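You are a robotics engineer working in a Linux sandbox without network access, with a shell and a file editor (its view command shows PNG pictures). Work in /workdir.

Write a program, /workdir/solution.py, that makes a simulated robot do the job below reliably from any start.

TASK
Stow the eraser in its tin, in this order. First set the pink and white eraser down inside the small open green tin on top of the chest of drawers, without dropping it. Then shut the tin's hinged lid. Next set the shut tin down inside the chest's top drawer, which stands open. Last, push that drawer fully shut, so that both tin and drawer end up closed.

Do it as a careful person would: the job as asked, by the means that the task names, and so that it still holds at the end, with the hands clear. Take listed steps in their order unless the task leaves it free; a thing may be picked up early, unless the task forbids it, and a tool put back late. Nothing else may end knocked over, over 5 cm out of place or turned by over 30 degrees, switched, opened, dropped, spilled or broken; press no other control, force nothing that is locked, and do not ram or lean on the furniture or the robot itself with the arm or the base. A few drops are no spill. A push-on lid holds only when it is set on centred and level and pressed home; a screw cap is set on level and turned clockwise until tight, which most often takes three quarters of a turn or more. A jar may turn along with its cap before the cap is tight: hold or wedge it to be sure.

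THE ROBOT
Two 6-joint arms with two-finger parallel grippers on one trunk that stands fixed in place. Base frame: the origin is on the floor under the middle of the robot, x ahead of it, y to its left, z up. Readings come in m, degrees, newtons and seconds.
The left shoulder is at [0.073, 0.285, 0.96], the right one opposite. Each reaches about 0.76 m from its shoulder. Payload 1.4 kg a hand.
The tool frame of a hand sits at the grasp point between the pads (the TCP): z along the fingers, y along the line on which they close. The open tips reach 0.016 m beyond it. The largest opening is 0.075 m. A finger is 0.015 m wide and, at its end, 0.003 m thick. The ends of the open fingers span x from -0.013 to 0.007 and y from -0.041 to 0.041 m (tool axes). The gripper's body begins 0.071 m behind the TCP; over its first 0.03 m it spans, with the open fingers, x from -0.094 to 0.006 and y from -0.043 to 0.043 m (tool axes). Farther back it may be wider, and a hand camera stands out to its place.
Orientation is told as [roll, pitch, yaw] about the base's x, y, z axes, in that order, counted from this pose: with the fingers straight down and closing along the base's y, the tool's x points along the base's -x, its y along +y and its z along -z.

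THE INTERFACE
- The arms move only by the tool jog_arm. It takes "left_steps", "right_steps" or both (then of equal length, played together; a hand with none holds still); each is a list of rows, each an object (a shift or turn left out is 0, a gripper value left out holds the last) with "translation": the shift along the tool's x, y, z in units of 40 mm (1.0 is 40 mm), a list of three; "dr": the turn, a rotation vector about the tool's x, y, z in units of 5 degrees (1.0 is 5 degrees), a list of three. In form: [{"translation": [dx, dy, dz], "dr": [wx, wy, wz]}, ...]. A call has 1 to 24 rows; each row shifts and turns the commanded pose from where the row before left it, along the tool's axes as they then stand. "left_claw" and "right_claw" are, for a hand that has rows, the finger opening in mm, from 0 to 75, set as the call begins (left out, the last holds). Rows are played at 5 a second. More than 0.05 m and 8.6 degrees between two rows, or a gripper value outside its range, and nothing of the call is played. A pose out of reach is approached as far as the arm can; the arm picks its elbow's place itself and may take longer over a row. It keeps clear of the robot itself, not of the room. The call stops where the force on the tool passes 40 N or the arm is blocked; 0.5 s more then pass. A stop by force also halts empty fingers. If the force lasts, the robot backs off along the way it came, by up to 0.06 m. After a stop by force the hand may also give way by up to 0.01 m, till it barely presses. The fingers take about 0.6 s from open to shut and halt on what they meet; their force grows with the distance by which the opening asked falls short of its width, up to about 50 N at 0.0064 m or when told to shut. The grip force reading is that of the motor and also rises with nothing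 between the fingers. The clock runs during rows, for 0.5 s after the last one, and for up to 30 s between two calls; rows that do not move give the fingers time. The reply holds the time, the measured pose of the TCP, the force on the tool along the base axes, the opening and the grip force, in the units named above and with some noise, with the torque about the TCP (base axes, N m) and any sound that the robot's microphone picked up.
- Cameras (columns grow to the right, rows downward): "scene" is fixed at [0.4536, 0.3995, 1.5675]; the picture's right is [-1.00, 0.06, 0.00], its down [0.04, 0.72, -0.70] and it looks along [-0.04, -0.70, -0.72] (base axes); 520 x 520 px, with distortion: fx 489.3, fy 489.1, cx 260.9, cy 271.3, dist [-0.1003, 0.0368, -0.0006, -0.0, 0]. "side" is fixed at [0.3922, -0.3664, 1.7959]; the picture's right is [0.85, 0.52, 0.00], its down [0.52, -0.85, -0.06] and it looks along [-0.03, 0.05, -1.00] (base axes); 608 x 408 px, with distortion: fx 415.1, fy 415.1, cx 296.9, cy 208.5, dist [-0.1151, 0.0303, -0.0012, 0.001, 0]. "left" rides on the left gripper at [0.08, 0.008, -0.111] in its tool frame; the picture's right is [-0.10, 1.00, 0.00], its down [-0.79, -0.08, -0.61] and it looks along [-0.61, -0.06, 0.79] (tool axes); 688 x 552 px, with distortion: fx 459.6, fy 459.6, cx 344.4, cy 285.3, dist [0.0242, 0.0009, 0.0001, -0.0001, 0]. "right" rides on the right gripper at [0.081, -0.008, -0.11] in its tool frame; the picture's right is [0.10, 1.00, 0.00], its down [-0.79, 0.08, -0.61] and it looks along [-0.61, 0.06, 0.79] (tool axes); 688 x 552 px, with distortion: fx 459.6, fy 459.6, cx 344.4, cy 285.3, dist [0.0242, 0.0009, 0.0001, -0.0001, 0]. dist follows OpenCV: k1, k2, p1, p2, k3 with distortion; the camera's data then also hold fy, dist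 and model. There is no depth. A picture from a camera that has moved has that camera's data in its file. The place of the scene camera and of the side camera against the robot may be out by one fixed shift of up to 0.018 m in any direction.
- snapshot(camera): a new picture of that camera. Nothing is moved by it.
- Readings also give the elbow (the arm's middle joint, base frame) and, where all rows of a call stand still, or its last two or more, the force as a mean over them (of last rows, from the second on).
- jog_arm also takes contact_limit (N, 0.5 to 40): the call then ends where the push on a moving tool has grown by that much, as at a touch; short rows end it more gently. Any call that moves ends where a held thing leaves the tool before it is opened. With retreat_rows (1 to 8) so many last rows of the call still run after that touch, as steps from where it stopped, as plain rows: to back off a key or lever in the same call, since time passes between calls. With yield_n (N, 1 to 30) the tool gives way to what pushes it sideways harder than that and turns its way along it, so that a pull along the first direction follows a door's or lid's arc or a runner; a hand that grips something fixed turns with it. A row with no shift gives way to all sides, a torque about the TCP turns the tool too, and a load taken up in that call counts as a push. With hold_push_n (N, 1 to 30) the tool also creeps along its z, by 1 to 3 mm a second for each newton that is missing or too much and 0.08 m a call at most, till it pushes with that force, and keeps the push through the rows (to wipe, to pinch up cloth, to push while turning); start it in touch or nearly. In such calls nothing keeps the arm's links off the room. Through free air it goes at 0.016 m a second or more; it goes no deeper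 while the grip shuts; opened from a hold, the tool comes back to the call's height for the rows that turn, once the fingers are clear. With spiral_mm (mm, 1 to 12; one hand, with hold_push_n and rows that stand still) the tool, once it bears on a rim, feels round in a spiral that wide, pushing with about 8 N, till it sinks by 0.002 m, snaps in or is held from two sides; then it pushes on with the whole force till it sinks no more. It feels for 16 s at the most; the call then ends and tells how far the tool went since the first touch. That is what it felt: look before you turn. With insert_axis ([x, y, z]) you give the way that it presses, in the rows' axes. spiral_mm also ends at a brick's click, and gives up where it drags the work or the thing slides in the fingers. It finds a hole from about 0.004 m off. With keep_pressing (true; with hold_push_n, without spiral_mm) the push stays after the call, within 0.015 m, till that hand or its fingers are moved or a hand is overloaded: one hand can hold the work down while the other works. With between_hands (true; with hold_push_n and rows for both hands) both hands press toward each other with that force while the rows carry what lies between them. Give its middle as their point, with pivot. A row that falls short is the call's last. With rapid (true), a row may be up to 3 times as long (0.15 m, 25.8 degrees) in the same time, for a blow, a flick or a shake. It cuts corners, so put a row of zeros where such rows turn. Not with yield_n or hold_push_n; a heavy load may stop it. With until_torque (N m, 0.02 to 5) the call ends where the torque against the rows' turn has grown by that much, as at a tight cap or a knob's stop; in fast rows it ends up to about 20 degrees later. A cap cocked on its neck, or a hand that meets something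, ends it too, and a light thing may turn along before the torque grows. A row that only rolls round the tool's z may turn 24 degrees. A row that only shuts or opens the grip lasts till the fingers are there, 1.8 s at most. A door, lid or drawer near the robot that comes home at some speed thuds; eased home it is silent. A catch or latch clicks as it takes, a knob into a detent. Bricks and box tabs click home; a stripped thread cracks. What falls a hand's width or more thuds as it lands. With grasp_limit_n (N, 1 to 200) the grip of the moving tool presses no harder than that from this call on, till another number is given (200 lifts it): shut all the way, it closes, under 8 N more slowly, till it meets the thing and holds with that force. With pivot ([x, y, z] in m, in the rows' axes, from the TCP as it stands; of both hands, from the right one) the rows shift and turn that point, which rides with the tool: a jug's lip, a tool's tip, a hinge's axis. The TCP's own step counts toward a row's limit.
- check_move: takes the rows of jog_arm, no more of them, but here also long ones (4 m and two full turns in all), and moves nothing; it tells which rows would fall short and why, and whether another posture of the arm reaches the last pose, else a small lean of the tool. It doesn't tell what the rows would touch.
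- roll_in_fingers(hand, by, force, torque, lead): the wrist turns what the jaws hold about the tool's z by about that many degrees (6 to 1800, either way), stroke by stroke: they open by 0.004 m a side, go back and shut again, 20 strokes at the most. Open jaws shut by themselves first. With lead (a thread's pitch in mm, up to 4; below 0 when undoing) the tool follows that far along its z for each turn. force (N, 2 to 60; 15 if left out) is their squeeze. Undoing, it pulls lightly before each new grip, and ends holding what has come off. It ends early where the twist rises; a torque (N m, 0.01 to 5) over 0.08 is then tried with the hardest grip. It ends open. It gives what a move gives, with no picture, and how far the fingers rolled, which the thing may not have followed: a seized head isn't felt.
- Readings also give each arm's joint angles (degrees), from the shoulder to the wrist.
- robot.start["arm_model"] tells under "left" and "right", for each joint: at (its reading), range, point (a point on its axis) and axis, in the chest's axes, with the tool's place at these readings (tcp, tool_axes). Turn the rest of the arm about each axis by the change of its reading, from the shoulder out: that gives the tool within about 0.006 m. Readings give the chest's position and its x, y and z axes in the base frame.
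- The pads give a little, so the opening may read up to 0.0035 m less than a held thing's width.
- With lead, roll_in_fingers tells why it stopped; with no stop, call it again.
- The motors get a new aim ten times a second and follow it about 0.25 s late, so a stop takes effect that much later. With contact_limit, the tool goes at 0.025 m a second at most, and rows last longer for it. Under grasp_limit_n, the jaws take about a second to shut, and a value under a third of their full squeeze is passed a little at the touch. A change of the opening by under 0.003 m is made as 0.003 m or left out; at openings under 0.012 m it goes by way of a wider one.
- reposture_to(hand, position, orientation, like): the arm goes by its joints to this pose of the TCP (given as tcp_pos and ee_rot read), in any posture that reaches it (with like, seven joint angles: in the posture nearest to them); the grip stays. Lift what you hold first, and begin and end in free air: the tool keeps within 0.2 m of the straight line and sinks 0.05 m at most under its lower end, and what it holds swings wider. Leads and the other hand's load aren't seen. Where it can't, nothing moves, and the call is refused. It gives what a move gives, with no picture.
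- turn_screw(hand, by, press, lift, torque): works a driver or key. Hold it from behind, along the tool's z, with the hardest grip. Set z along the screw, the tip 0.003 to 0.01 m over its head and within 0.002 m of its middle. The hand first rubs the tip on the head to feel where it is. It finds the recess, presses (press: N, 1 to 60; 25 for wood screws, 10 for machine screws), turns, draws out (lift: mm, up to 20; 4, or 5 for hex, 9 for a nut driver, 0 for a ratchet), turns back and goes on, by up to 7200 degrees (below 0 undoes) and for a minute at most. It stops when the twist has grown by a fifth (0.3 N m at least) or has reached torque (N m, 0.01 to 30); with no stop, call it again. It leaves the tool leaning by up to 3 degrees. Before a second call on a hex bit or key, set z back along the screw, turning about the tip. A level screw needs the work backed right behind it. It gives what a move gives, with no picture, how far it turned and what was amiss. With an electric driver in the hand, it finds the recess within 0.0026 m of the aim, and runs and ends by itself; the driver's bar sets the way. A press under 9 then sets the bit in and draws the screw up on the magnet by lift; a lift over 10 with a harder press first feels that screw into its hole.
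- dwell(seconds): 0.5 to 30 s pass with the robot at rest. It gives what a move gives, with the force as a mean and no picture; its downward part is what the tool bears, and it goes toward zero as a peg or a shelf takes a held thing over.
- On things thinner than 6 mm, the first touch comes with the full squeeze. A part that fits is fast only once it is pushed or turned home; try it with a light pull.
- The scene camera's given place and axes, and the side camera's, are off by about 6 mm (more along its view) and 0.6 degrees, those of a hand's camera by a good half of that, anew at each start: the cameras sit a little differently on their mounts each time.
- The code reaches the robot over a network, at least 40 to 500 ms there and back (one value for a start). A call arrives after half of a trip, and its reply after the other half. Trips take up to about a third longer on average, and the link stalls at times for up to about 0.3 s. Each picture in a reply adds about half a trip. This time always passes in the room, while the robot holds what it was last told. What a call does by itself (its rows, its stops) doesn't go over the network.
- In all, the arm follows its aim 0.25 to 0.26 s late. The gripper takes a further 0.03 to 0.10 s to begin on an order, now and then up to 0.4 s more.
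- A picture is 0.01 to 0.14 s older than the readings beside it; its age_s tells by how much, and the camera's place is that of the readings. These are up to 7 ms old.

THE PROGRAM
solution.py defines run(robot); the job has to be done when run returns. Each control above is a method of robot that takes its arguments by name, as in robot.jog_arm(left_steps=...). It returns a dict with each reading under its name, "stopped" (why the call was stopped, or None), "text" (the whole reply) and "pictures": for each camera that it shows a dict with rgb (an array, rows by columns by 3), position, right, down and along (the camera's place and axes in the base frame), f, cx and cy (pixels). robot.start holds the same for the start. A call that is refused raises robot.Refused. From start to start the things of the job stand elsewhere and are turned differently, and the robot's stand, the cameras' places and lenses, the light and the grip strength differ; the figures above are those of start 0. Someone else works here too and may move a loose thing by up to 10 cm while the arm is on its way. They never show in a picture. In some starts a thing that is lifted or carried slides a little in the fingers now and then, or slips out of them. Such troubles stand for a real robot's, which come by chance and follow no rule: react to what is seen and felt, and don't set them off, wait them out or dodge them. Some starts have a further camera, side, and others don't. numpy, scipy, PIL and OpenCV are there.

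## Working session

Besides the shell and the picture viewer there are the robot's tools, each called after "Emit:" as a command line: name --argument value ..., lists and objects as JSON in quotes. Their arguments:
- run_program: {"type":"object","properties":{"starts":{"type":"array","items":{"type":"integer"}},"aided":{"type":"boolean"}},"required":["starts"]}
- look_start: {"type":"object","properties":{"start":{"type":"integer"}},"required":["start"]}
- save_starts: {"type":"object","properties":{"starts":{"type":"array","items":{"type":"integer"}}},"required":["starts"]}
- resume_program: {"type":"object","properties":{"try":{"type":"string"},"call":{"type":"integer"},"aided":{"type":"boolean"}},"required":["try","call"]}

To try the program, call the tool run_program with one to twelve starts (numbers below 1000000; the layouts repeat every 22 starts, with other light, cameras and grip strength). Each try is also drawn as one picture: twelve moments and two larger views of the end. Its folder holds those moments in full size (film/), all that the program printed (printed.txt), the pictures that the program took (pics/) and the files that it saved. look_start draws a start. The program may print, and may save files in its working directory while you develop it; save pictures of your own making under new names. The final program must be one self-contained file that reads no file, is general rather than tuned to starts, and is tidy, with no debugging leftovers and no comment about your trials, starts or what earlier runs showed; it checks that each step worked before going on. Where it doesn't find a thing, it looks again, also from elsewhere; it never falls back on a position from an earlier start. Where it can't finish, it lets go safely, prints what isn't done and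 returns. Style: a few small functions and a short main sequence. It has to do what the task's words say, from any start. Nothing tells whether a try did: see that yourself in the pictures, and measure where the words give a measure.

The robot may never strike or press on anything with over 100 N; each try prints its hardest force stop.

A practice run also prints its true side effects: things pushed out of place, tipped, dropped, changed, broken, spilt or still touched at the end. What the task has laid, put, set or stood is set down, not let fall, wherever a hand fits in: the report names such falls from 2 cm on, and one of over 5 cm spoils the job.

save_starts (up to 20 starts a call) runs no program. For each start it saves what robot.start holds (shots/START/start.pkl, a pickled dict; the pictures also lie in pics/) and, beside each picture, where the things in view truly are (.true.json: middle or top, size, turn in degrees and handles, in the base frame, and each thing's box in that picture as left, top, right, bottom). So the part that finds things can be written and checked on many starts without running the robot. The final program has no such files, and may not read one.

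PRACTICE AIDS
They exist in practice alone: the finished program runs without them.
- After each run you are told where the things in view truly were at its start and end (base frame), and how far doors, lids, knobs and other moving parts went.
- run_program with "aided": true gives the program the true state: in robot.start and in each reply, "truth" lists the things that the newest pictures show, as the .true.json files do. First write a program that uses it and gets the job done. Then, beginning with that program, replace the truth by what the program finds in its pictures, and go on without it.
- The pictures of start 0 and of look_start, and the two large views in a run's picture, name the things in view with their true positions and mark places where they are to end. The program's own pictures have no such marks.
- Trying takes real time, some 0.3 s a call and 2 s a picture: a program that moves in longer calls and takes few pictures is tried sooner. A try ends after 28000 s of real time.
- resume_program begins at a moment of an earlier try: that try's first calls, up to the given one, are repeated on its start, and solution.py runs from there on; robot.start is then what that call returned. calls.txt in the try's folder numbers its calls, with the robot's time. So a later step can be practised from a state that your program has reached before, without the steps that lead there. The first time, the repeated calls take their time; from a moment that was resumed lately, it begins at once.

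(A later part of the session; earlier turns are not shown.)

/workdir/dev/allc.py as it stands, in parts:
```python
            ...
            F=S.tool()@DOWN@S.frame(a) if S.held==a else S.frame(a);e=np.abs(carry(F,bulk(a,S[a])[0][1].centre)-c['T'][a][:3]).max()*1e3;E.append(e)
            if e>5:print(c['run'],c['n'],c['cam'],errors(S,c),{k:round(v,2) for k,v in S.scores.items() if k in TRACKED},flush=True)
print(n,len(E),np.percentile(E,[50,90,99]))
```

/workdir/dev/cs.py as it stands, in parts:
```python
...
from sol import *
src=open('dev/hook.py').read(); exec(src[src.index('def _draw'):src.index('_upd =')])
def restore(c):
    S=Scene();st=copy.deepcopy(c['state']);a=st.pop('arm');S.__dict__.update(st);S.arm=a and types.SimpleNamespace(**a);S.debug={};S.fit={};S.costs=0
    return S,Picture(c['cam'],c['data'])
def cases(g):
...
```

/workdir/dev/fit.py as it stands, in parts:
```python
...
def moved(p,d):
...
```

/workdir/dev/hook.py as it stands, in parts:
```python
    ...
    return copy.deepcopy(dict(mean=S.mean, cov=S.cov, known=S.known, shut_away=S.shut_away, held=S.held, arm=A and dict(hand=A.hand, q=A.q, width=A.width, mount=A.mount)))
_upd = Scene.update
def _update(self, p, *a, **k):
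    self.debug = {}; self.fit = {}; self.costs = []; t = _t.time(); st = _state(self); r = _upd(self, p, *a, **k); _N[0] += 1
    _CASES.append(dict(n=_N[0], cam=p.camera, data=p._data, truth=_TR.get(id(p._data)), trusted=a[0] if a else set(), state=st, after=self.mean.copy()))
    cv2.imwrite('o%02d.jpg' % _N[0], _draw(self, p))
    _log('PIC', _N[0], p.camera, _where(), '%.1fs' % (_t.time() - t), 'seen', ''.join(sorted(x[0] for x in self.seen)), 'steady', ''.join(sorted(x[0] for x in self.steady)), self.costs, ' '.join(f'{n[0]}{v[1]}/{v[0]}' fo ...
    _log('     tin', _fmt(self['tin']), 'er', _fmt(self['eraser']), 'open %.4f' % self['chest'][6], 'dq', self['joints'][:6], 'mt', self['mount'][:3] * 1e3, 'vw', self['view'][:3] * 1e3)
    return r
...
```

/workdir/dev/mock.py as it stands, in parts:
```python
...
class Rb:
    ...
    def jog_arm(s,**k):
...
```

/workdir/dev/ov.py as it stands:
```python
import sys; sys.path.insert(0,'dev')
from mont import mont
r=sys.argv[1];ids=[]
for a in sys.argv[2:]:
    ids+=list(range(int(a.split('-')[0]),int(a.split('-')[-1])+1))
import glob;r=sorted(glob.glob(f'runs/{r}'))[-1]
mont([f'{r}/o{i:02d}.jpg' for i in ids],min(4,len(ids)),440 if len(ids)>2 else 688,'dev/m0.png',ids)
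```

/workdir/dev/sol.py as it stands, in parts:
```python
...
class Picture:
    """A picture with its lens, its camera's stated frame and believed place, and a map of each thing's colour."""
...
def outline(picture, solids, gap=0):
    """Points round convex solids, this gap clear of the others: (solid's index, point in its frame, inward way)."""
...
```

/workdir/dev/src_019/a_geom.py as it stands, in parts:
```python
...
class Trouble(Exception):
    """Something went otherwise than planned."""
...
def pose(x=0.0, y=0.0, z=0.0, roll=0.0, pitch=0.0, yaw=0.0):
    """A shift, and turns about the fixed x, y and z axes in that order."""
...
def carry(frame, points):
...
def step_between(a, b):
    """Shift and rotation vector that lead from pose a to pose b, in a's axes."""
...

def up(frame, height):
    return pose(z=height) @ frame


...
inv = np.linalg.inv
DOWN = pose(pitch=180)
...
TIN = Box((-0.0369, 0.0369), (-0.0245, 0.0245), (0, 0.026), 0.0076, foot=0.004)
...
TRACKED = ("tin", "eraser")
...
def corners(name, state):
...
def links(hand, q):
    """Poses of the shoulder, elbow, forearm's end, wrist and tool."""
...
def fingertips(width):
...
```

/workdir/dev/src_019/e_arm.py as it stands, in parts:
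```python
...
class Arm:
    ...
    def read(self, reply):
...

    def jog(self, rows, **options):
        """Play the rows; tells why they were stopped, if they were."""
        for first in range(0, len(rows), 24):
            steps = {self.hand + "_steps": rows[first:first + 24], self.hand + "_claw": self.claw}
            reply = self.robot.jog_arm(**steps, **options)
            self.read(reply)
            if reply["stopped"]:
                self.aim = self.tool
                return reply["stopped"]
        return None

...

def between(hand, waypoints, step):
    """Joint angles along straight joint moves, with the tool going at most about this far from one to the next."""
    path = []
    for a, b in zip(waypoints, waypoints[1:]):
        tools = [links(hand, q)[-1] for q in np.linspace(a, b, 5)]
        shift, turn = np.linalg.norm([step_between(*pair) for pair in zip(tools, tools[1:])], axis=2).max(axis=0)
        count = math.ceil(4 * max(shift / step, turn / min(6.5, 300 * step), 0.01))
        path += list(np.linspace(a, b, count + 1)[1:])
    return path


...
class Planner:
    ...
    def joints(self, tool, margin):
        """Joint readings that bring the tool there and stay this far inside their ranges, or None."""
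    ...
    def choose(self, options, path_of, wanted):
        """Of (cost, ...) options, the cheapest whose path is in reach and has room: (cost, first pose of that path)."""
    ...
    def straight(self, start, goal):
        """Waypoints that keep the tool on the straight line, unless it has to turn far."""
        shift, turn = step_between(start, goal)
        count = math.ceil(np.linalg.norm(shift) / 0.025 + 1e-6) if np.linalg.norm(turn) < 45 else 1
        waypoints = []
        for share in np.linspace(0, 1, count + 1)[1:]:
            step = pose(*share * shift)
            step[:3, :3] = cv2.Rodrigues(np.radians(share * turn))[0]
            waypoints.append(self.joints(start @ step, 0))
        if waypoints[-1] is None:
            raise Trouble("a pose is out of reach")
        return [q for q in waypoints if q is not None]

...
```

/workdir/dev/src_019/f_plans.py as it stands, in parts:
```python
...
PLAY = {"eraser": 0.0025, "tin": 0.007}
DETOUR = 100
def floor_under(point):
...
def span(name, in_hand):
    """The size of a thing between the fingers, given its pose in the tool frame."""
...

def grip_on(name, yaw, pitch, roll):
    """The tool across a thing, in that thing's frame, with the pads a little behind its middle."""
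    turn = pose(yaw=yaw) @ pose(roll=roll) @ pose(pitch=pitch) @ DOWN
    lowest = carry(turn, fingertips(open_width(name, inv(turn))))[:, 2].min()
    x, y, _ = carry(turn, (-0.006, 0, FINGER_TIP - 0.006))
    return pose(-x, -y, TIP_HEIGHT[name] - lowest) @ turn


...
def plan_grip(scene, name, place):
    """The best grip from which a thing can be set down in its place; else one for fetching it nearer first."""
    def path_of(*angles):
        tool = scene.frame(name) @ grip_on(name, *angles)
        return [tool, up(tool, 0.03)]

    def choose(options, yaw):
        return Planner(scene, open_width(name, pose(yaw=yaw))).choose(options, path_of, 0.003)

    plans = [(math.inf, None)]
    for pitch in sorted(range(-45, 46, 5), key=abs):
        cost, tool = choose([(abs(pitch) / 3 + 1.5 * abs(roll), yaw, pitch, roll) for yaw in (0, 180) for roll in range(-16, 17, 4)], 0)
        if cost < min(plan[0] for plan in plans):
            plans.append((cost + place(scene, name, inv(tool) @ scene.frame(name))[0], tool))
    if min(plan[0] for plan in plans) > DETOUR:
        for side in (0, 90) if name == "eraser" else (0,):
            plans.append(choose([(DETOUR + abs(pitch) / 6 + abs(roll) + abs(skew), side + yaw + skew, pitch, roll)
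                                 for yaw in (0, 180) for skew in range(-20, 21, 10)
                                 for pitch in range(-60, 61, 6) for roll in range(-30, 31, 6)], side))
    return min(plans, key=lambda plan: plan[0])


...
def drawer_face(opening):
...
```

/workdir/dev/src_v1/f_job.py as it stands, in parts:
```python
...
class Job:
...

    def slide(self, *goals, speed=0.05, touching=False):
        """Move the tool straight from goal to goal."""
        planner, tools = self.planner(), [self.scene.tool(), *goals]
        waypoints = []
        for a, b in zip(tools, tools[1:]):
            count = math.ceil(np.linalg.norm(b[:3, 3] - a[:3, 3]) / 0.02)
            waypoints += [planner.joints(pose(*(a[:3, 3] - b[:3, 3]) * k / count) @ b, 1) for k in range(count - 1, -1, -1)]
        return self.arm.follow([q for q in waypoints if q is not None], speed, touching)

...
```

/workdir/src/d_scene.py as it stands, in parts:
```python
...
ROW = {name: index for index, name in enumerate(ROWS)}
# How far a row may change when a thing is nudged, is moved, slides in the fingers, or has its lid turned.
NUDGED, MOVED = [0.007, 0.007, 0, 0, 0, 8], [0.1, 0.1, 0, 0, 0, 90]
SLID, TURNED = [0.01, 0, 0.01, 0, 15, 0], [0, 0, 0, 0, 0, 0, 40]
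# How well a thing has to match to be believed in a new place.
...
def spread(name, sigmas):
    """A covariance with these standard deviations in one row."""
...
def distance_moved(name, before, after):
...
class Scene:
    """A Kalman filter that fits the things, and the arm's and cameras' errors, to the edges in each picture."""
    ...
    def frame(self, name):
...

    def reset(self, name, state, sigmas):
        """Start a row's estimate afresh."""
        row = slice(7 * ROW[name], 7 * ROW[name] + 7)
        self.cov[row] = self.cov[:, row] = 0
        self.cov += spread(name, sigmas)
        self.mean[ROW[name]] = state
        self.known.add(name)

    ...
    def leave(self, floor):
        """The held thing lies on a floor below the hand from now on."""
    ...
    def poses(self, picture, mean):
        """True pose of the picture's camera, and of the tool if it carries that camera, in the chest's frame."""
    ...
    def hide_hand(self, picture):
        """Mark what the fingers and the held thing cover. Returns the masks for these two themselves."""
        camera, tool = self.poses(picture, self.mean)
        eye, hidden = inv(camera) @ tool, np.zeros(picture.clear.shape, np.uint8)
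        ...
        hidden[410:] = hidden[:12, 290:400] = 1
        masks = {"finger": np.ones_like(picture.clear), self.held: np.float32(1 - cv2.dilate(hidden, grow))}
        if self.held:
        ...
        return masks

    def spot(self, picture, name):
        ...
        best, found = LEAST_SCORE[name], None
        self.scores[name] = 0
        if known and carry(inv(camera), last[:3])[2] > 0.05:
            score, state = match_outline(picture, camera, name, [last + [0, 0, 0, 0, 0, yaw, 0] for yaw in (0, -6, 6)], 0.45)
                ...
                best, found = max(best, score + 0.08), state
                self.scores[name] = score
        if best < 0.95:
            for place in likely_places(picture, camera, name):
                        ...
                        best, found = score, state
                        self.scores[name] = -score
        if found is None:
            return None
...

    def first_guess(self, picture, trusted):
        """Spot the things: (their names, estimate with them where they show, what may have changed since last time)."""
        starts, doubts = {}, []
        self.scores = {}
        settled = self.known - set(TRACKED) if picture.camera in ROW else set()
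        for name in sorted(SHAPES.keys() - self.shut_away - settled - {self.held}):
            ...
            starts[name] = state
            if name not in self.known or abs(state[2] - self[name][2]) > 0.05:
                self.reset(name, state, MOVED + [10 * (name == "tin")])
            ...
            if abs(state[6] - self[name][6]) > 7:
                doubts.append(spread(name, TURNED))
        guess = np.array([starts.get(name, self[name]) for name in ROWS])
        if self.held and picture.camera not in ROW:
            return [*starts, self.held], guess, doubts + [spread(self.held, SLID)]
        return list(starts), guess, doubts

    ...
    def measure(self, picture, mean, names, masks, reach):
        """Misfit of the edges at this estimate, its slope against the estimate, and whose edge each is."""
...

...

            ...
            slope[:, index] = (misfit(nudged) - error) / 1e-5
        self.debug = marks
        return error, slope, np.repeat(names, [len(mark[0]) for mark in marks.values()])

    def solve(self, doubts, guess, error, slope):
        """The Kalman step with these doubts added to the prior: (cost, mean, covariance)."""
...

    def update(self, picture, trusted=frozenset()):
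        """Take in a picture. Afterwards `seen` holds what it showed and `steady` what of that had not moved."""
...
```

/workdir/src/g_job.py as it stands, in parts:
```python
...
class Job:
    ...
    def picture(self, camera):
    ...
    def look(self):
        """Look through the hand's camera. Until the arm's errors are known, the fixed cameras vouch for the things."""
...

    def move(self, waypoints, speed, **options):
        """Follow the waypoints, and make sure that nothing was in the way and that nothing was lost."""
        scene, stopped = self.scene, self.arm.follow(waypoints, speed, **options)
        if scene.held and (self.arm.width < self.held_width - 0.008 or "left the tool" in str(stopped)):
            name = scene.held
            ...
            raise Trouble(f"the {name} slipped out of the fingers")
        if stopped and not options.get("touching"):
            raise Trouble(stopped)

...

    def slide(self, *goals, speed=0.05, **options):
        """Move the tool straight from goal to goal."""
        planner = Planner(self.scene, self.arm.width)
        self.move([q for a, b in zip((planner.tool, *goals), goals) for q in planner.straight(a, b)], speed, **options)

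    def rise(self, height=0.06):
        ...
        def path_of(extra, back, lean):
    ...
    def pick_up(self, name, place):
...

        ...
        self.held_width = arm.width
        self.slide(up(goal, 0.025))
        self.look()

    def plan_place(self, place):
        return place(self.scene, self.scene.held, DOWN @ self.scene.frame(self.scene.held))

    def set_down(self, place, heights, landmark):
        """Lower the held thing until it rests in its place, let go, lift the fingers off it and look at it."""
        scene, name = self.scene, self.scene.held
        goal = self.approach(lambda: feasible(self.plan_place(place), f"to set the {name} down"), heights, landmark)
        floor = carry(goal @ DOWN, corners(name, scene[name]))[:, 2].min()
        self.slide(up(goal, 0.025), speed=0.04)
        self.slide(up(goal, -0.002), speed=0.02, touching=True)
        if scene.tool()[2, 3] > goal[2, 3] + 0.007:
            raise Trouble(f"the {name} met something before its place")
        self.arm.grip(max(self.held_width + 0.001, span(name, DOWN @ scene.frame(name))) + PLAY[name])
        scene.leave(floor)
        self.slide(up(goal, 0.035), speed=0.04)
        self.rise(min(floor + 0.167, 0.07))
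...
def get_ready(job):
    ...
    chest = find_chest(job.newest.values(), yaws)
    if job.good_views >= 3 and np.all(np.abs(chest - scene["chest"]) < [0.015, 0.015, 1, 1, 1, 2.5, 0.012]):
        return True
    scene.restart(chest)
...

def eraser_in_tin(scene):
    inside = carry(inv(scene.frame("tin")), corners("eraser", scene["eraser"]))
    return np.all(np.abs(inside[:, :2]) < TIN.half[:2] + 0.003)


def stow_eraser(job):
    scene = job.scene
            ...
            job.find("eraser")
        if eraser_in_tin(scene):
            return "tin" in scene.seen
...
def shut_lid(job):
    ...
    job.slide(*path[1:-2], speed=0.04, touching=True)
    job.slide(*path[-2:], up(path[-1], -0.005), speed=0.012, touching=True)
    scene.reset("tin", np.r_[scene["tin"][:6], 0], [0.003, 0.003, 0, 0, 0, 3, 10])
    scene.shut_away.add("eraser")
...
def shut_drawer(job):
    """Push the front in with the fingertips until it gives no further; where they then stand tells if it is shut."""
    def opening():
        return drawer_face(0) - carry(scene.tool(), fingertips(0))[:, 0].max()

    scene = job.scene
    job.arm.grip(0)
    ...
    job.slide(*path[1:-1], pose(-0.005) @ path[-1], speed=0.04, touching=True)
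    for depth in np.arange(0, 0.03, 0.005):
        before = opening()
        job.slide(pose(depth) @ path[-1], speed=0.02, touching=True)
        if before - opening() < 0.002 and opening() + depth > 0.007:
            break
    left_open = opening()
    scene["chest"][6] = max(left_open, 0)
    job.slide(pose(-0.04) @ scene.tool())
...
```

View /workdir/dev/m0.png

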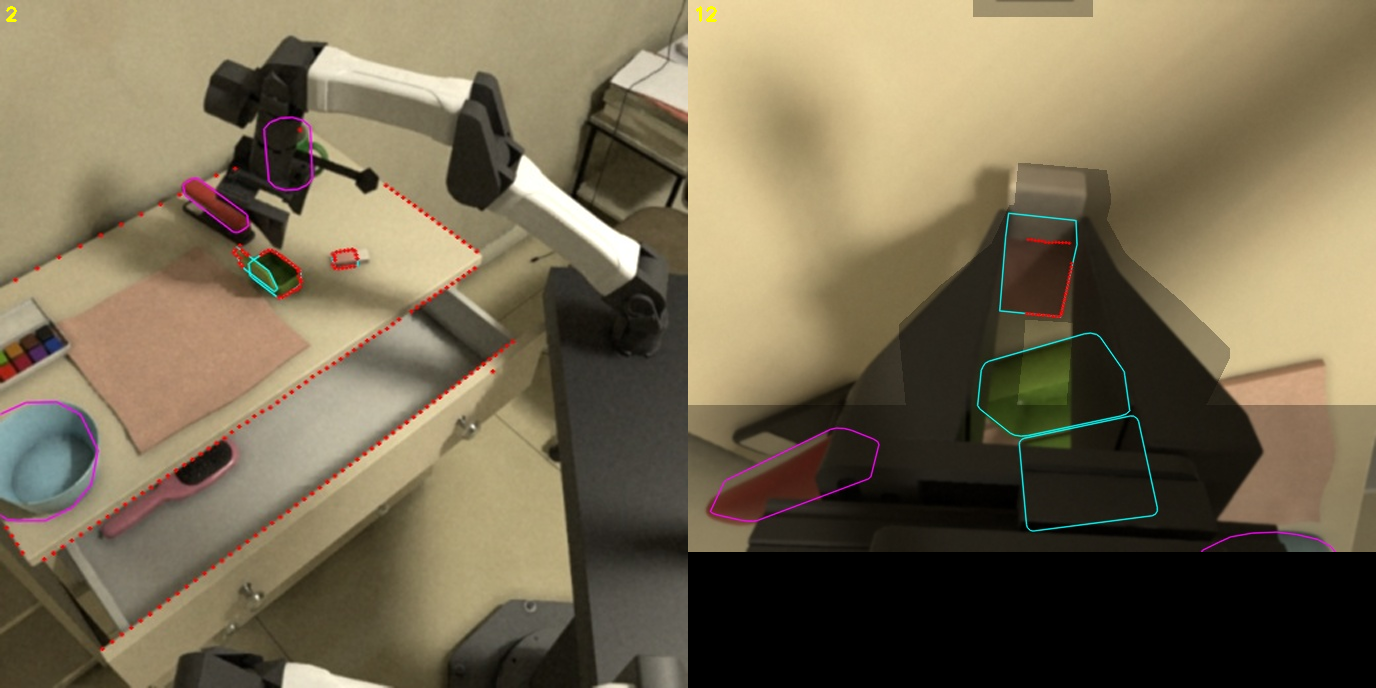

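```bash
cd /workdir; grep " f78/85" runs/019_start167/log.txt | cut -c1-60; python - <<'E'
import cv2,numpy as np,re
a=cv2.imread('runs/020_start114/o03.jpg')[130:400,150:600]
n=int([l for l in open('runs/019_start167/log.txt') if ' f78/85' in l][0].split()[1])
b=cv2.imread('runs/019_start167/o%02d.jpg'%n)[130:400,150:600]
cv2.imwrite('dev/m0.png',cv2.resize(np.hstack([a,b]),None,fx=1.8,fy=1.8,interpolation=cv2.INTER_CUBIC))
E
```

```text
PIC 3 right get_ready>find>look_at>look 0.9s seen cft steady
```

View /workdir/dev/m0.png

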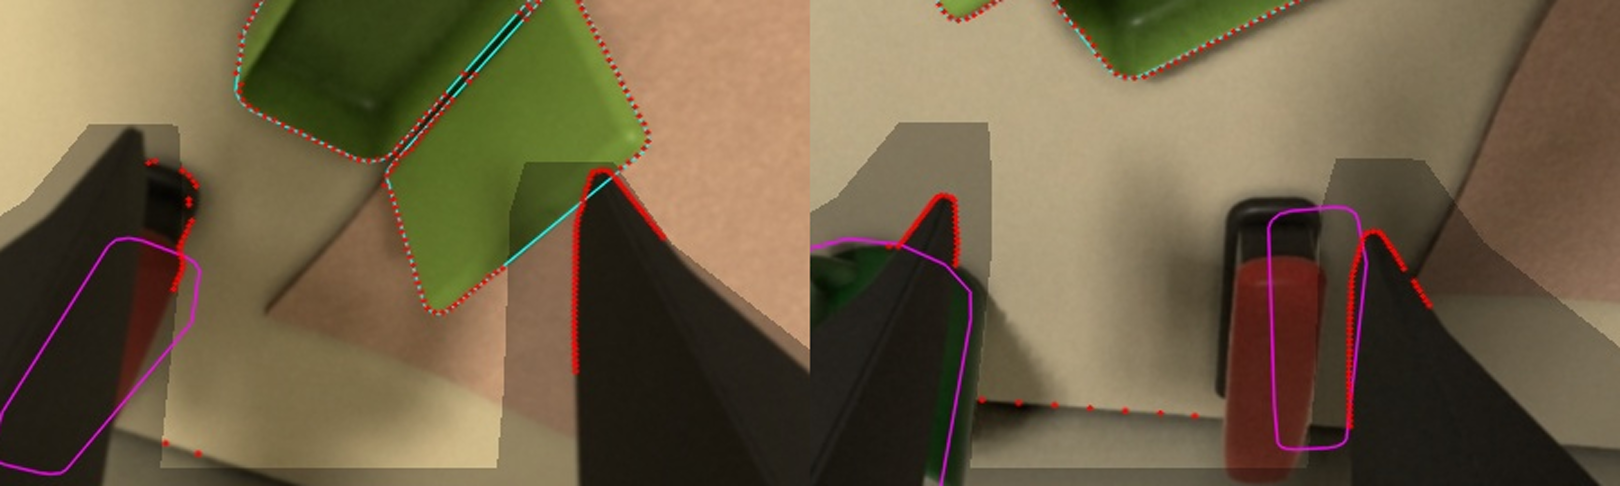

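```bash
cd /workdir; tail -22 runs/020_start118/log.txt | grep -v "^     tin\|TRUE" | cut -c1-250; grep -h "TEXT" runs/*/log.txt | cut -c1-160 | sed 's/[0-9.]\+/N/g' | sort | uniq -c | sort -rn | head; python dev/ov.py 020_start115 17-24
```

```text
PIC 81 side survey 0.2s seen c steady c 0 c154/157 t0.00
PIC 82 scene survey 0.1s seen c steady c 0 c180/182 t0.00
PIC 83 side survey 0.2s seen c steady c 0 c155/158 t0.00
PIC 84 scene survey 0.1s seen c steady c 0 c182/183 t0.00
PIC 85 side survey 0.2s seen c steady c 0 c155/158 t0.00
PIC 86 scene survey 0.2s seen c steady c 0 c182/183 t0.00
PIC 87 side survey 0.3s seen c steady c 0 c154/155 t0.00
     67    TEXT heard: thud
     56    TEXT heard: click
      1    TEXT right hand out of reach, approached as far as the arm can: row N (row N: the arm can't take that pose from this posture; short by N m and N degrees)
```

View /workdir/dev/m0.png

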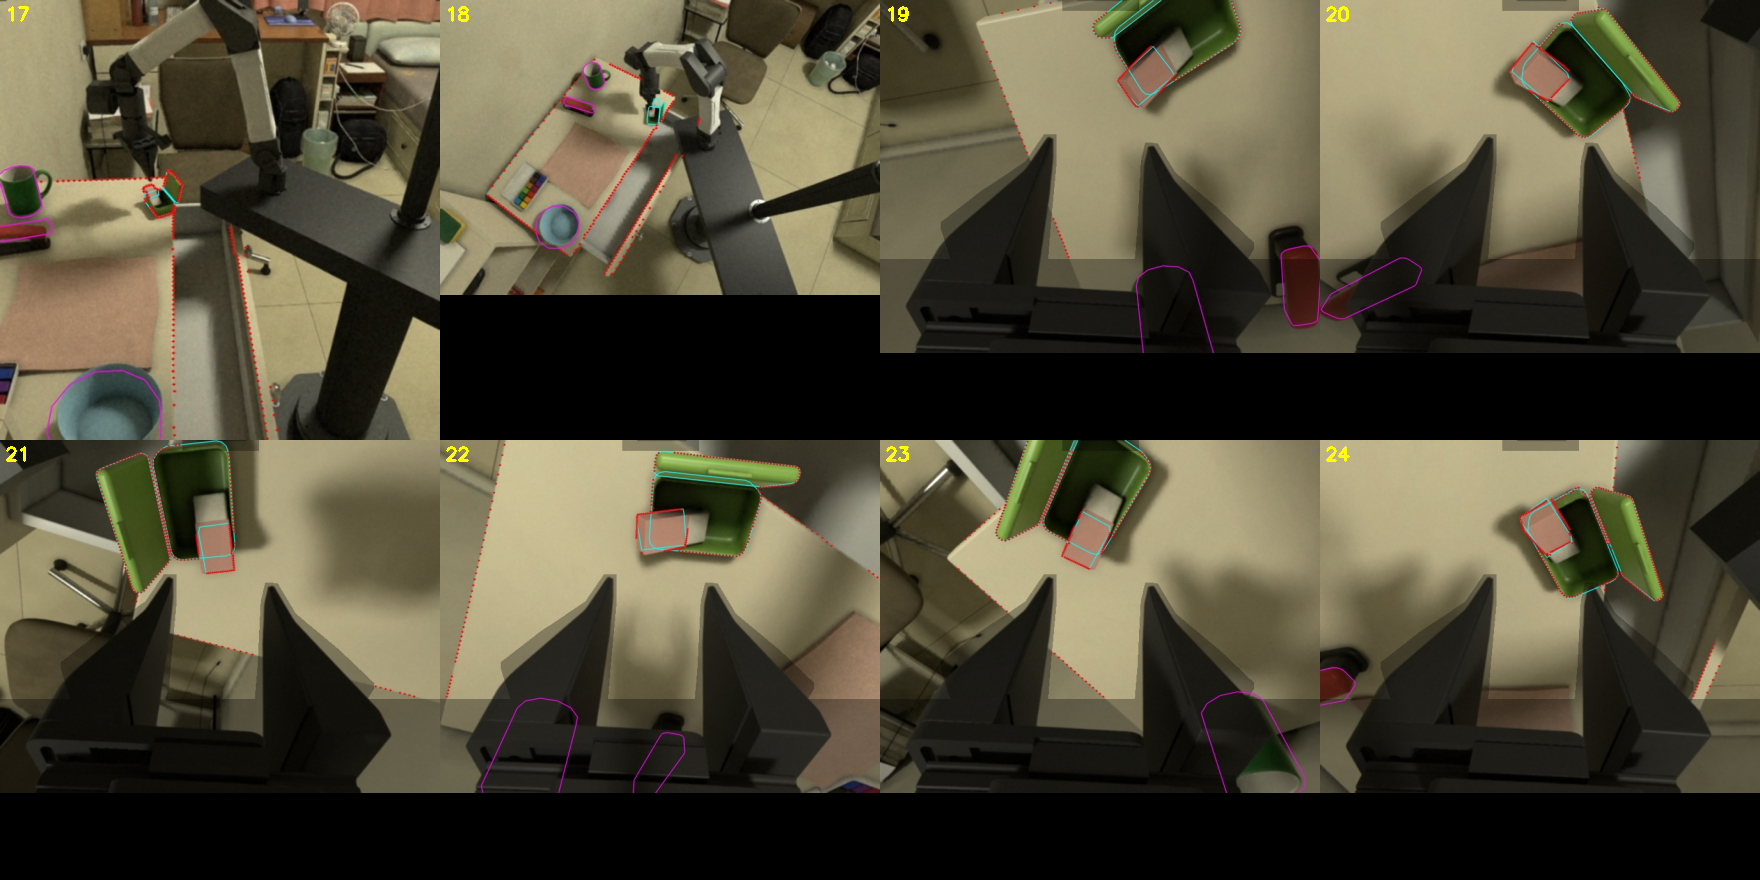

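```bash
cd /workdir; grep "^MOV\|^GRIP\|STOPPED" runs/020_start118/log.txt | tail -6 | cut -c1-250;  grep -A1 "^PIC 7[0-6]" runs/020_start118/log.txt | cut -c1-130 | head -14; echo; for d in runs/01[1289]*; do grep -A3 "pick_up 0.0" $d/log.txt | grep "^PIC" | grep -o "seen [a-z]* steady [a-z]* *[0-9]* .*" | sed 's/ c[0-9]*\/[0-9]*//; s/ [a-z]-\?[01]\.[0-9]*//g; s/seen //; s/steady.* \([0-9]\+\) /\1 /' | tr '\n' ';'; done | fold -w 220
```

```text
MOV stow_tin>find>look_at t211 ok at [-143.9  239.9  125.8] [-14.6 -31.3  85.2] err [ 11.8 -14.7  -4.5] F [ 2.7 -1.5  0.7] w 49.9 q [ 64.  54.  42.  48.   3. -22.] b [ 0.7  0.3 -1.6 -0.3 -0.5 -0.9]
MOV stow_tin>find>look_at t215 ok at [-160.8  259.6  129.5] [ 13.6 -34.2  40.9] err [-5.1  5.  -0.4] F [-0.3 -1.2 -2.4] w 49.9 q [62. 54. 42. 46. -1. 14.] b [ 0.   0.1 -1.6  0.3 -0.4 -0.2]
MOV stow_tin>find>look_at t220 ok at [-152.6  253.6  134.2] [  0.1 -36.2  62.7] err [ 3.  -1.2  4.2] F [-1.  -2.  -0.8] w 49.9 q [63. 55. 39. 48.  0. -4.] b [ 0.3  0.  -0.9 -0.4 -0.5 -0.4]
MOV stow_tin>find>look_at t225 ok at [-158.9  258.3  126.9] [-34.1 -11.4 137.6] err [-3.2  3.6 -3.1] F [3.7 6.7 0.6] w 49.9 q [ 68.  47.  58.  37.   3. -71.] b [-0.1 -0.7 -0.2 -0.6 -0.3  0. ]
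MOV stow_tin>find>look_at t233 ok at [-154.3  253.   128.7] [ 34.4 -11.9 -10.4] err [ 1.4 -1.7 -1.3] F [-1.4 -1.  -2.6] w 49.9 q [58. 46. 60. 36. -3. 62.] b [ 0.1 -0.3 -0.9  0.1 -0.4  0.4]
MOV stow_tin>find>look_at t239 ok at [-141.5  233.   127. ] [-21.2 -26.4  98.7] err [ 14.4 -21.8  -3.5] F [ -3.4 -14.2  -3.7] w 49.9 q [ 64.  51.  46.  47.   4. -34.] b [ 0.8 -0.  -1.1 -0.6 -1.1 -0.3]
PIC 70 scene stow_tin>find>survey 0.2s seen c steady c 0 c177/180 t0.00
     tin [-113.1 339.1 -147.0|0.0 0.0 126.3|10.1] er [46.0 -112.1 2.8|0.0 0.0 -18.0|0.0] open 0.1704 dq [-0.2  0.3  0.6  1.3  0.1 
--
PIC 71 side stow_tin>find>survey 0.1s seen c steady c 0 c157/160 t0.00
     tin [-113.1 339.1 -147.0|0.0 0.0 126.3|10.1] er [46.0 -112.1 2.8|0.0 0.0 -18.0|0.0] open 0.1704 dq [-0.2  0.3  0.6  1.3  0.1 
--
PIC 72 right stow_tin>find>look_at>look 0.4s seen c steady c 2 c52/53 b0.00 m0.00 s0.00 t0.00
     tin [-113.1 339.0 -147.0|0.0 0.0 126.3|10.1] er [46.0 -112.1 2.8|0.0 0.0 -18.0|0.0] open 0.1704 dq [-0.   0.3  0.7  1.4  0.1 
--
PIC 73 scene stow_tin>find>survey 0.1s seen c steady c 0 c181/182 t0.00
     tin [-113.1 339.0 -147.0|0.0 0.0 126.3|10.1] er [46.0 -112.1 2.8|0.0 0.0 -18.0|0.0] open 0.1704 dq [-0.   0.3  0.7  1.4  0.1 
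--
PIC 74 side stow_tin>find>survey 0.2s seen c steady c 0 c157/158 t0.00
     tin [-113.1 339.0 -147.0|0.0 0.0 126.3|10.1] er [46.0 -112.1 2.8|0.0 0.0 -18.0|0.0] open 0.1704 dq [-0.   0.3  0.7  1.4  0.1 

e 0 e54/54;t 3 t55/60;ce 0 e35/35;ct 6 t52/59;e 4 e35/36;t 7 t65/73;ce 0 e31/31;t 3 t50/57;e 3 e31/31;t 4 t53/60;cet 2 e35/35 t42/44;ct 3 t50/59;ce 1 e31/31;ct 5 t39/44;e 2 e59/59;t 5 t39/41;ce 3 e56/56;ct 2 t57/62;ce 2 
e54/56;ct 5 t36/52;e 1 e37/37;ct 3 t44/45;cet 7 e29/29 t29/39;ce 1 e28/30;ct 4 t51/58;e 1 e53/53;t 5 t56/59;ce 3 e33/34;ct 3 t49/57;ce 1 e56/56;t 3 t40/46;ce 2 e53/55;ct 3 t49/58;e 4 e31/31;t 3 t57/60;cet 6 t42/42 e64/65
;ct 3 t44/51;cet 2 e34/34 t40/42;ct 4 t56/63;e 5 e61/61;t 4 t47/58;ce 2 e28/31;t 4 t46/58;ce 4 e55/55;ct 3 t60/66;ce 1 e51/51;ct 4 t38/50;ce 2 e27/30;ct 4 t39/47;ce 1 e29/30;ct 8 t46/54;cet 3 e55/55 t54/61;t 4 t41/48;e 1
 e29/30;ct 5 t33/41;ce 2 e55/55;ct 3 t50/59;ce 1 e35/35;ct 5 t51/57;ce 2 e51/51;ct 5 t32/42;e 1 e33/34;ct 4 t51/57;ce 2 e31/31;ct 4 t43/57;ce 5 e58/58;t 3 t55/61;ce 0 e36/36;ct 12 t57/60;ce 1 e57/57;t 2 t48/54;e 1 e32/32
;t 2 t58/65;ce 2 e32/32;ct 7 t43/55;cet 3 e35/35 t39/42;ct 4 t52/59;e 2 e27/30;t 3 t52/60;cet 8 t85/91 e60/60;t 6 t37/38;
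```

```bash
cd /workdir; f=$(grep -l "out of reach, approached" runs/*/log.txt); echo $f; grep -B2 -A12 "out of reach, approached" $f | grep "MOV\|TEXT\|STOPPED" | cut -c1-220; grep -l "fell short" runs/*/printed.txt
```

```text
runs/012_start130/log.txt
   TEXT right hand out of reach, approached as far as the arm can: row 1 (row 1: the arm can't take that pose from this posture; short by 0.0 m and 4.0 degrees)
MOV shut_lid t72 STOP at [  41.6 -183.7  113.6] [  2.9   0.4 -86.2] err [-5.8 -0.8 -6. ] F [7.  1.2 1.4] w 0.0 q [-38.  32.  78.  64.   1.  95.] b [-0.1  0.9 -1.   1.6 -0.1  0. ]
MOV shut_lid t74 ok at [  43.  -183.9  120.3] [ -0.8  -0.1 -86. ] err [-4.9 -1.  -0.3] F [-4.8 -0.6 -1. ] w 0.0 q [-38.  36.  70.  71.   1.  94.] b [-0.1  1.4 -1.7  1.1 -0.2  0.2]
runs/012_start130/printed.txt
```

```bash
cd /workdir; python - <<'E'
def sub(f,*pairs):
    s=open('src/'+f).read()
    for a,b in pairs:
        assert s.count(a)==1,(f,a,s.count(a));s=s.replace(a,b)
    open('src/'+f,'w').write(s)
sub('a_geom.py',('''def up(frame, height):''','''def blend(a, b, share):
    """The pose this share of the way from a to b."""
    shift, turn = step_between(a, b)
    step = pose(*share * shift)
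    step[:3, :3] = cv2.Rodrigues(np.radians(share * turn))[0]
    return a @ step


def up(frame, height):'''))
s=open('src/e_arm.py').read()
a=s.index('    def jog(self');b=s.index('def between(')
s=s[:a]+'''    def jog(self, goals, **options):
        """Command these poses, a row each; tells why the rows were stopped, if they were."""
        for first in range(0, len(goals), 24):
            rows, aim = [], self.aim
            for goal in goals[first:first + 24]:
                shift, turn = step_between(aim, goal)
                share = 1 / max(1, np.linalg.norm(shift) / 0.045, np.linalg.norm(turn) / 8)
                rows.append({"translation": (share * shift / 0.04).round(6).tolist(),
                             "dr": (share * turn / 5).round(6).tolist()})
                aim = blend(aim, goal, share)
            reply = self.robot.jog_arm(**{self.hand + "_steps": rows, self.hand + "_claw": self.claw}, **options)
            self.read(reply)
            self.aim = self.tool if reply["stopped"] else aim
            if reply["stopped"]:
                return reply["stopped"]
        return None

    def follow(self, waypoints, speed=0.15, touching=False):
        """Go through these joint readings. In free air, learn from how far short of the last one the arm rests."""
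        goals, last = [], self.q
        for q in between(self.hand, [self.q, *waypoints], speed / 5):
            self.way = np.where(np.abs(q - last) > 0.04, np.sign(q - last), self.way)
            goals.append(links(self.hand, q + self.bias + self.way * self.FRICTION)[-1])
            last = q
        stopped = self.jog(goals + goals[-1:])
        if not stopped and not touching:
            if np.abs(last - self.q).max() > 5:
                self.aim = self.tool
                return "the arm fell short of its aim"
            self.bias += (last - self.q).clip(-0.7, 0.7)
        return stopped

    def grip(self, width, **options):
        if self.claw != 1000 * width:
            self.claw = 1000 * width
            self.jog([self.aim] * 6, **options)


'''+s[b:]
open('src/e_arm.py','w').write(s)
sub('e_arm.py',('''        waypoints = []
        for share in np.linspace(0, 1, count + 1)[1:]:
            step = pose(*share * shift)
            step[:3, :3] = cv2.Rodrigues(np.radians(share * turn))[0]
            waypoints.append(self.joints(start @ step, 0))
''','''        waypoints = [self.joints(blend(start, goal, share), 0) for share in np.linspace(0, 1, count + 1)[1:]]
'''))
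s=open('src/d_scene.py').read()
a=s.index('    def update(self')
s=s[:a]+'''    def fit(self, picture, names, masks, guess, doubts):
        """Fit the edges from coarse to fine: (mean, covariance, how many edge points of each name agree with it)."""
        small = [name for name in names if name != "chest"] or names
        for reach, scale in ((12, 4), (10, 3), (8, 2), (4, 1), (3, 0.7)):
            error, slope, owner = self.measure(picture, guess, small if reach == 12 else names, masks, reach)
            if len(error) < 10:
                return self.mean, self.cov, dict.fromkeys(names, 0)
            counts = np.sum(owner == owner[:, None], axis=1)
            weight = 1 / ((1 + (owner == "chest")) * np.sqrt(1 + counts / 40))
            left = error * (reach <= 4)
            for _ in range(3):
                robust = weight / np.sqrt(1 + (left / scale) ** 2)
                rows = error * robust, slope * robust[:, None]
                left = error + slope @ (self.solve(doubts, guess, *rows)[1] - guess).ravel()
            choices = itertools.chain(*(itertools.combinations(doubts, n) for n in range(len(doubts) + 1)))
            _, guess, cov = min((self.solve(choice, guess, *rows) for choice in choices), key=lambda step: step[0])
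        return guess, cov, {name: np.sum((owner == name) & (np.abs(left) < 1.2)) for name in names}

    def sight_fingers(self, picture):
        """Learn the hand camera's mount from the fingertips, if nothing dark behind them hides their edges."""
        mean, cov, agreeing = self.fit(picture, ["finger"], {}, self.mean, [])
        if agreeing["finger"] > 85:
            self.mean, self.cov = mean, cov
            self.known.add("finger")

    def update(self, picture, trusted=frozenset()):
        """Take in a picture. Afterwards `seen` holds what it showed and `steady` what of that had not moved."""
        on_hand = picture.camera not in ROW
        self.reset("view", 0, [0.0012] * 3 + [0.25] * 3)
        self.cov += spread("joints", [0.1 * on_hand] * 6)
        if on_hand and "finger" not in self.known:
            self.sight_fingers(picture)
        masks = self.hide_hand(picture) if on_hand else {}
        things, guess, doubts = self.first_guess(picture, trusted)
        mean, cov, agreeing = self.fit(picture, things + ["chest"], masks, guess, doubts)
        self.seen = {name for name, count in agreeing.items() if count > (10 if on_hand else 5)}
        self.steady = self.seen - {name for name in things if distance_moved(name, self[name], mean[ROW[name]]) > 0.005}
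        self.mean, self.cov = mean, cov
        picture.place = self.frame("chest") @ self.poses(picture, mean)[0]
'''
open('src/d_scene.py','w').write(s)
sub('d_scene.py',('''Returns the masks for these two themselves."""''','''Returns the mask for the held thing itself."""'''),
('''{"finger": np.ones_like(picture.clear), self.held:''','''{self.held:'''),
('''        self.scores[name] = 0
''',''),('''                self.scores[name] = score
''',''),('''                        self.scores[name] = -score
''',''),('''        self.scores = {}
''',''),('''        self.debug = marks
''',''),
('''# How far a row may change when a thing is nudged, is moved, slides in the fingers, or has its lid turned.
NUDGED, MOVED = [0.007, 0.007, 0, 0, 0, 8], [0.1, 0.1, 0, 0, 0, 90]
''','''# How far a row may change when a thing is nudged, is moved, leans on another, slides in the fingers or has its lid turned.
NUDGED, MOVED, LEANING = [0.007, 0.007, 0, 0, 0, 8], [0.1, 0.1, 0, 0, 0, 90], [0.02, 0.02, 0.02, 15, 30, 15]
'''),
('''abs(state[2] - self[name][2]) > 0.05:''','''abs(state[2] - self[name][2]) > 0.01:'''),
('''                doubts.append(spread(name, TURNED))
''','''                doubts.append(spread(name, TURNED))
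            if name == "eraser" and 0 < self.share_over_tin(state) < 1:
                doubts.append(spread(name, LEANING))
'''),
('''    def reset(self, name, state, sigmas):''','''    def share_over_tin(self, eraser):
        """The share of its corners that an eraser in this state has within the tin's outline."""
        points = carry(inv(self.frame("tin")), corners("eraser", eraser))
        return np.all(np.abs(points[:, :2]) < TIN.half[:2] + 0.003, axis=1).mean()

    def reset(self, name, state, sigmas):'''))
sub('f_plans.py',('''def grip_on(name, yaw, pitch, roll):
    """The tool across a thing, in that thing's frame, with the pads a little behind its middle."""''','''def grip_on(name, yaw, pitch, roll, along=0):
    """The tool across a thing, in that thing's frame, with the pads about this far along it from its middle."""'''),
('return pose(-x, -y, TIP','return pose(along - x, -y, TIP'),
('''    def path_of(*angles):
        tool = scene.frame(name) @ grip_on(name, *angles)''','''    def path_of(*grip):
        tool = scene.frame(name) @ grip_on(name, *grip)'''),
('''        for side in (0, 90) if name == "eraser" else (0,):
            plans.append(choose([(DETOUR + abs(pitch) / 6 + abs(roll) + abs(skew), side + yaw + skew, pitch, roll)
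                                 for yaw in (0, 180) for skew in range(-20, 21, 10)
                                 for pitch in range(-60, 61, 6) for roll in range(-30, 31, 6)], side))
''','''        for side, along in ((0, 0), (0, 0.018), (0, -0.018), (90, 0)) if name == "eraser" else ((0, 0),):
            cost = DETOUR + 1000 * abs(along)
            plans.append(choose([(cost + abs(pitch) / 6 + abs(roll) + abs(skew), side + yaw + skew, pitch, roll, along)
                                 for yaw in (0, 180) for skew in range(-20, 21, 10)
                                 for pitch in range(-60, 61, 6) for roll in range(-30, 31, 6)], side))
'''))
sub('g_job.py',('''    def move(self, waypoints, speed, **options):''','''    def move(self, waypoints, speed, touching=False):'''),
('''self.arm.follow(waypoints, speed, **options)
        if scene.held and (self.arm.width < self.held_width - 0.008 or "left the tool" in str(stopped)):''','''self.arm.follow(waypoints, speed, touching)
        if scene.held and self.arm.width < self.held_width - 0.008:'''),
('''if stopped and not options.get("touching"):''','''if stopped and not touching:'''),
('''speed=0.05, **options):''','''speed=0.05, touching=False):'''),
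('''planner.straight(a, b)], speed, **options)
''','''planner.straight(a, b)], speed, touching)

    def press(self, start, way):
        """Push along a way from this pose in small steps, until the tool lags behind and gets no further."""
        for depth in np.arange(0, 0.03, 0.005):
            goal, before = pose(*depth * np.array(way)) @ start, self.scene.tool()
            self.slide(goal, speed=0.015, touching=True)
            after = self.scene.tool()
            if (after - before)[:3, 3] @ way < 0.002 and (goal - after)[:3, 3] @ way > 0.007:
                return
'''),
('''        self.slide(up(goal, 0.025))
        self.look()
''','''        self.slide(up(goal, 0.025))
        gripped = scene[name].copy()
        self.look()
        if name not in scene.seen or distance_moved(name, gripped, scene[name]) > 0.012:
            self.slide(up(goal, 0.012), speed=0.02, touching=True)
            self.release(floor_under(goal[:3, 3]))
            raise Trouble(f"the {name} slid in the fingers")

    def release(self, floor):
        name = self.scene.held
        self.arm.grip(max(self.held_width + 0.001, span(name, DOWN @ self.scene.frame(name))) + PLAY[name])
        self.scene.leave(floor)
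'''),
('''        self.arm.grip(max(self.held_width + 0.001, span(name, DOWN @ scene.frame(name))) + PLAY[name])
        scene.leave(floor)
''','''        self.release(floor)
'''),
('''def eraser_in_tin(scene):
    inside = carry(inv(scene.frame("tin")), corners("eraser", scene["eraser"]))
    return np.all(np.abs(inside[:, :2]) < TIN.half[:2] + 0.003)


''',''),
('if eraser_in_tin(scene):','if scene.share_over_tin(scene["eraser"]) == 1:'),
('''    job.slide(*path[-2:], up(path[-1], -0.005), speed=0.012, touching=True)
''','''    job.slide(*path[-2:], speed=0.012, touching=True)
    job.press(up(path[-1], -0.005), (0, 0, -1))
'''),
('''    def opening():
        return drawer_face(0) - carry(scene.tool(), fingertips(0))[:, 0].max()

''',''),
('''    for depth in np.arange(0, 0.03, 0.005):
        before = opening()
        job.slide(pose(depth) @ path[-1], speed=0.02, touching=True)
        if before - opening() < 0.002 and opening() + depth > 0.007:
            break
    left_open = opening()
''','''    job.press(path[-1], (1, 0, 0))
    left_open = drawer_face(0) - carry(scene.tool(), fingertips(0))[:, 0].max()
'''),
('''    if job.good_views >= 3 and np.all(np.abs(chest - scene["chest"]) < [0.015, 0.015, 1, 1, 1, 2.5, 0.012]):
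''','''    agreed = np.all(np.abs(chest - scene["chest"]) < [0.015, 0.015, 1, 1, 1, 2.5, 0.012])
    if agreed and job.good_views >= 3 and "finger" in scene.known:
'''))
# dev hook: collect what the debug attributes used to hold
h=open('dev/hook.py').read()
h=h.replace("_upd = Scene.update\n",'''_mk = Scene.marks
def _marks(self, p, name, *a):
    r = _mk(self, p, name, *a); self.__dict__.setdefault('debug', {})[name] = r; return r
Scene.marks = _marks
_ft = Scene.fit
def _fit(self, *a):
    r = _ft(self, *a); self.__dict__.setdefault('fits', {}).update({n: (len(self.debug.get(n, [[]])[0]), int(v)) for n, v in r[2].items()}); return r
Scene.fit = _fit
_sv = Scene.solve
def _solve(self, *a):
    r = _sv(self, *a); self.costs = int(r[0]); return r
Scene.solve = _solve
_upd = Scene.update
''').replace("self.fit = {}","self.fits = {}").replace("self.fit.items()), ' '.join(f'{n[0]}{v:.2f}' for n, v in self.scores.items()))","self.fits.items()))")
open('dev/hook.py','w').write(h)
c=open('dev/cs.py').read().replace("S.fit={}","S.fits={}");open('dev/cs.py','w').write(c)
c=open('dev/allc.py').read().replace(",{k:round(v,2) for k,v in S.scores.items() if k in TRACKED}","");open('dev/allc.py','w').write(c)
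E
bash dev/mk.sh; cat > dev/t_fing.py <<'E'
import sys; sys.path.insert(0,'dev')
from cs import *
import itertools
np.set_printoptions(precision=1,suppress=True,linewidth=200)
for run,cs_ in itertools.groupby(cases(sys.argv[1]),key=lambda c:c['run']):
    H=[c for c in cs_ if c['cam'] not in ROW][:5];o=[];ref=None
    if not H:continue
    for c in H:
        S,p=restore(H[0]);S.arm=restore(c)[0].arm;p=Picture(c['cam'],c['data'])
        m,_,a=S.fit(p,['finger'],{},S.mean,[]);tip=carry(inv(S.arm.mount@pose(*m[1,:6])),[0,0,.01])*1e3
        o.append((int(a['finger']),tip))
    ref=max(o,key=lambda x:x[0])[1]
    print(run,*[f'{n}:{np.abs(t-ref).max():.1f}' for n,t in o],flush=True)
E
export OMP_NUM_THREADS=1 OPENBLAS_NUM_THREADS=1; (python dev/t_fing.py '01[12]*' > dev/r1.txt &  (python dev/t_fing.py '01[89]*'; python dev/t_fing.py '020*') > dev/r2.txt; wait); cat dev/r1.txt dev/r2.txt | sed 's/_start/_/' | paste - - 
```

```text
011_110 106:0.0 91:0.1 99:0.1 94:0.1 102:0.1	011_111 106:0.7 107:0.7 107:0.6 94:0.2 108:0.0
011_114 58:4.6 100:0.2 88:0.3 94:0.2 103:0.0	011_115 104:0.2 105:0.2 64:4.0 104:0.2 107:0.0
011_116 105:0.0 101:0.0 103:0.0 106:0.0 107:0.0	011_118 103:0.3 104:0.3 105:0.3 107:0.0 107:0.1
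011_119 106:0.1 102:0.3 105:0.1 107:0.0 107:0.0	011_122 96:0.5 100:0.5 104:0.5 109:0.0 102:0.1
011_127 104:0.0 106:0.0 105:0.0 106:0.5 106:0.6	011_128 104:0.1 98:0.1 104:0.1 106:0.1 107:0.0
011_129 105:0.2 104:0.2 106:0.1 109:0.0 95:0.1	011_130 102:0.1 103:0.2 105:0.1 106:0.0 105:0.1
012_130 104:0.1 104:0.1 105:0.1 106:0.0 105:0.1	012_132 104:0.0 64:0.7 100:0.1 106:0.0 104:0.0
012_133 103:0.0 105:0.0 105:0.1 104:0.3 104:0.4	012_134 87:0.2 105:0.0 105:0.1 97:0.1 103:0.2
012_135 104:0.3 102:0.5 104:0.4 107:0.0 106:0.1	012_138 105:0.1 105:0.2 106:0.1 106:0.0 108:0.0
012_139 102:0.0 105:0.0 103:0.1 82:0.8 93:0.1	012_140 104:0.0 101:0.1 104:0.0 91:0.6 96:0.5
012_141 103:0.0 100:0.1 103:0.0 103:0.7 102:0.5	012_144 95:0.1 95:0.1 102:0.1 103:0.1 107:0.0
012_147 104:0.0 101:0.1 105:0.0 104:0.6 102:0.6	012_149 107:0.0 105:0.0 106:0.1 104:0.0 105:0.1
018_128 101:0.1 99:0.1 104:0.1 104:0.0 106:0.0	018_141 103:0.5 100:0.7 103:0.6 102:0.7 104:0.0
018_147 105:0.0 103:0.1 105:0.0 105:0.1 92:0.2	018_46 102:0.0 104:0.1 108:0.0 93:0.2 105:0.0
018_82 104:0.0 101:0.1 98:0.0 104:0.0 101:0.1	018_87 82:0.1 104:0.0 73:0.3 104:0.1 63:1.5
018_91 106:0.0 104:0.2 105:0.0 106:0.0 96:0.1	019_148 106:0.0 96:0.1 105:0.0 106:0.0 106:0.0
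019_150 104:0.1 101:0.1 105:0.0 104:0.1 96:0.2	019_151 103:0.1 104:0.0 103:0.0 104:0.0 104:0.0
019_152 103:0.0 105:0.0 105:0.1 105:0.0 96:0.1	019_154 106:0.0 89:0.1 98:0.1 94:0.1 106:0.0
019_155 105:0.0 108:0.0 105:0.1 105:0.0 92:0.2	019_156 103:0.0 102:0.1 104:0.0 105:0.0 93:0.1
019_158 99:0.1 103:0.1 85:0.1 104:0.0 104:0.1	019_159 103:0.0 104:0.0 63:8.8 104:0.1 103:0.0
019_162 104:0.0 106:0.0 104:0.1 104:0.1 90:0.1	019_165 94:0.0 102:0.1 90:0.1 104:0.0 106:0.0
019_167 78:0.2 96:0.0 96:0.1 105:0.0 95:0.2	020_110 104:0.0 90:0.1 103:0.1 105:0.0 95:0.0
020_111 109:0.0 107:0.0 107:0.1 107:0.0 90:0.1	020_112 105:0.0 104:0.1 104:0.0 104:0.1 94:0.2
020_113 106:0.0 104:0.1 106:0.0 106:0.0 106:0.0	020_114 68:15.3 100:0.0 85:0.2 101:0.0 102:0.0
020_115 105:0.0 104:0.0 65:5.7 104:0.1 104:0.0	020_117 109:0.0 101:0.0 107:0.1 106:0.0 106:0.0
020_118 103:0.1 105:0.0 104:0.1 105:0.1 89:0.1	
```

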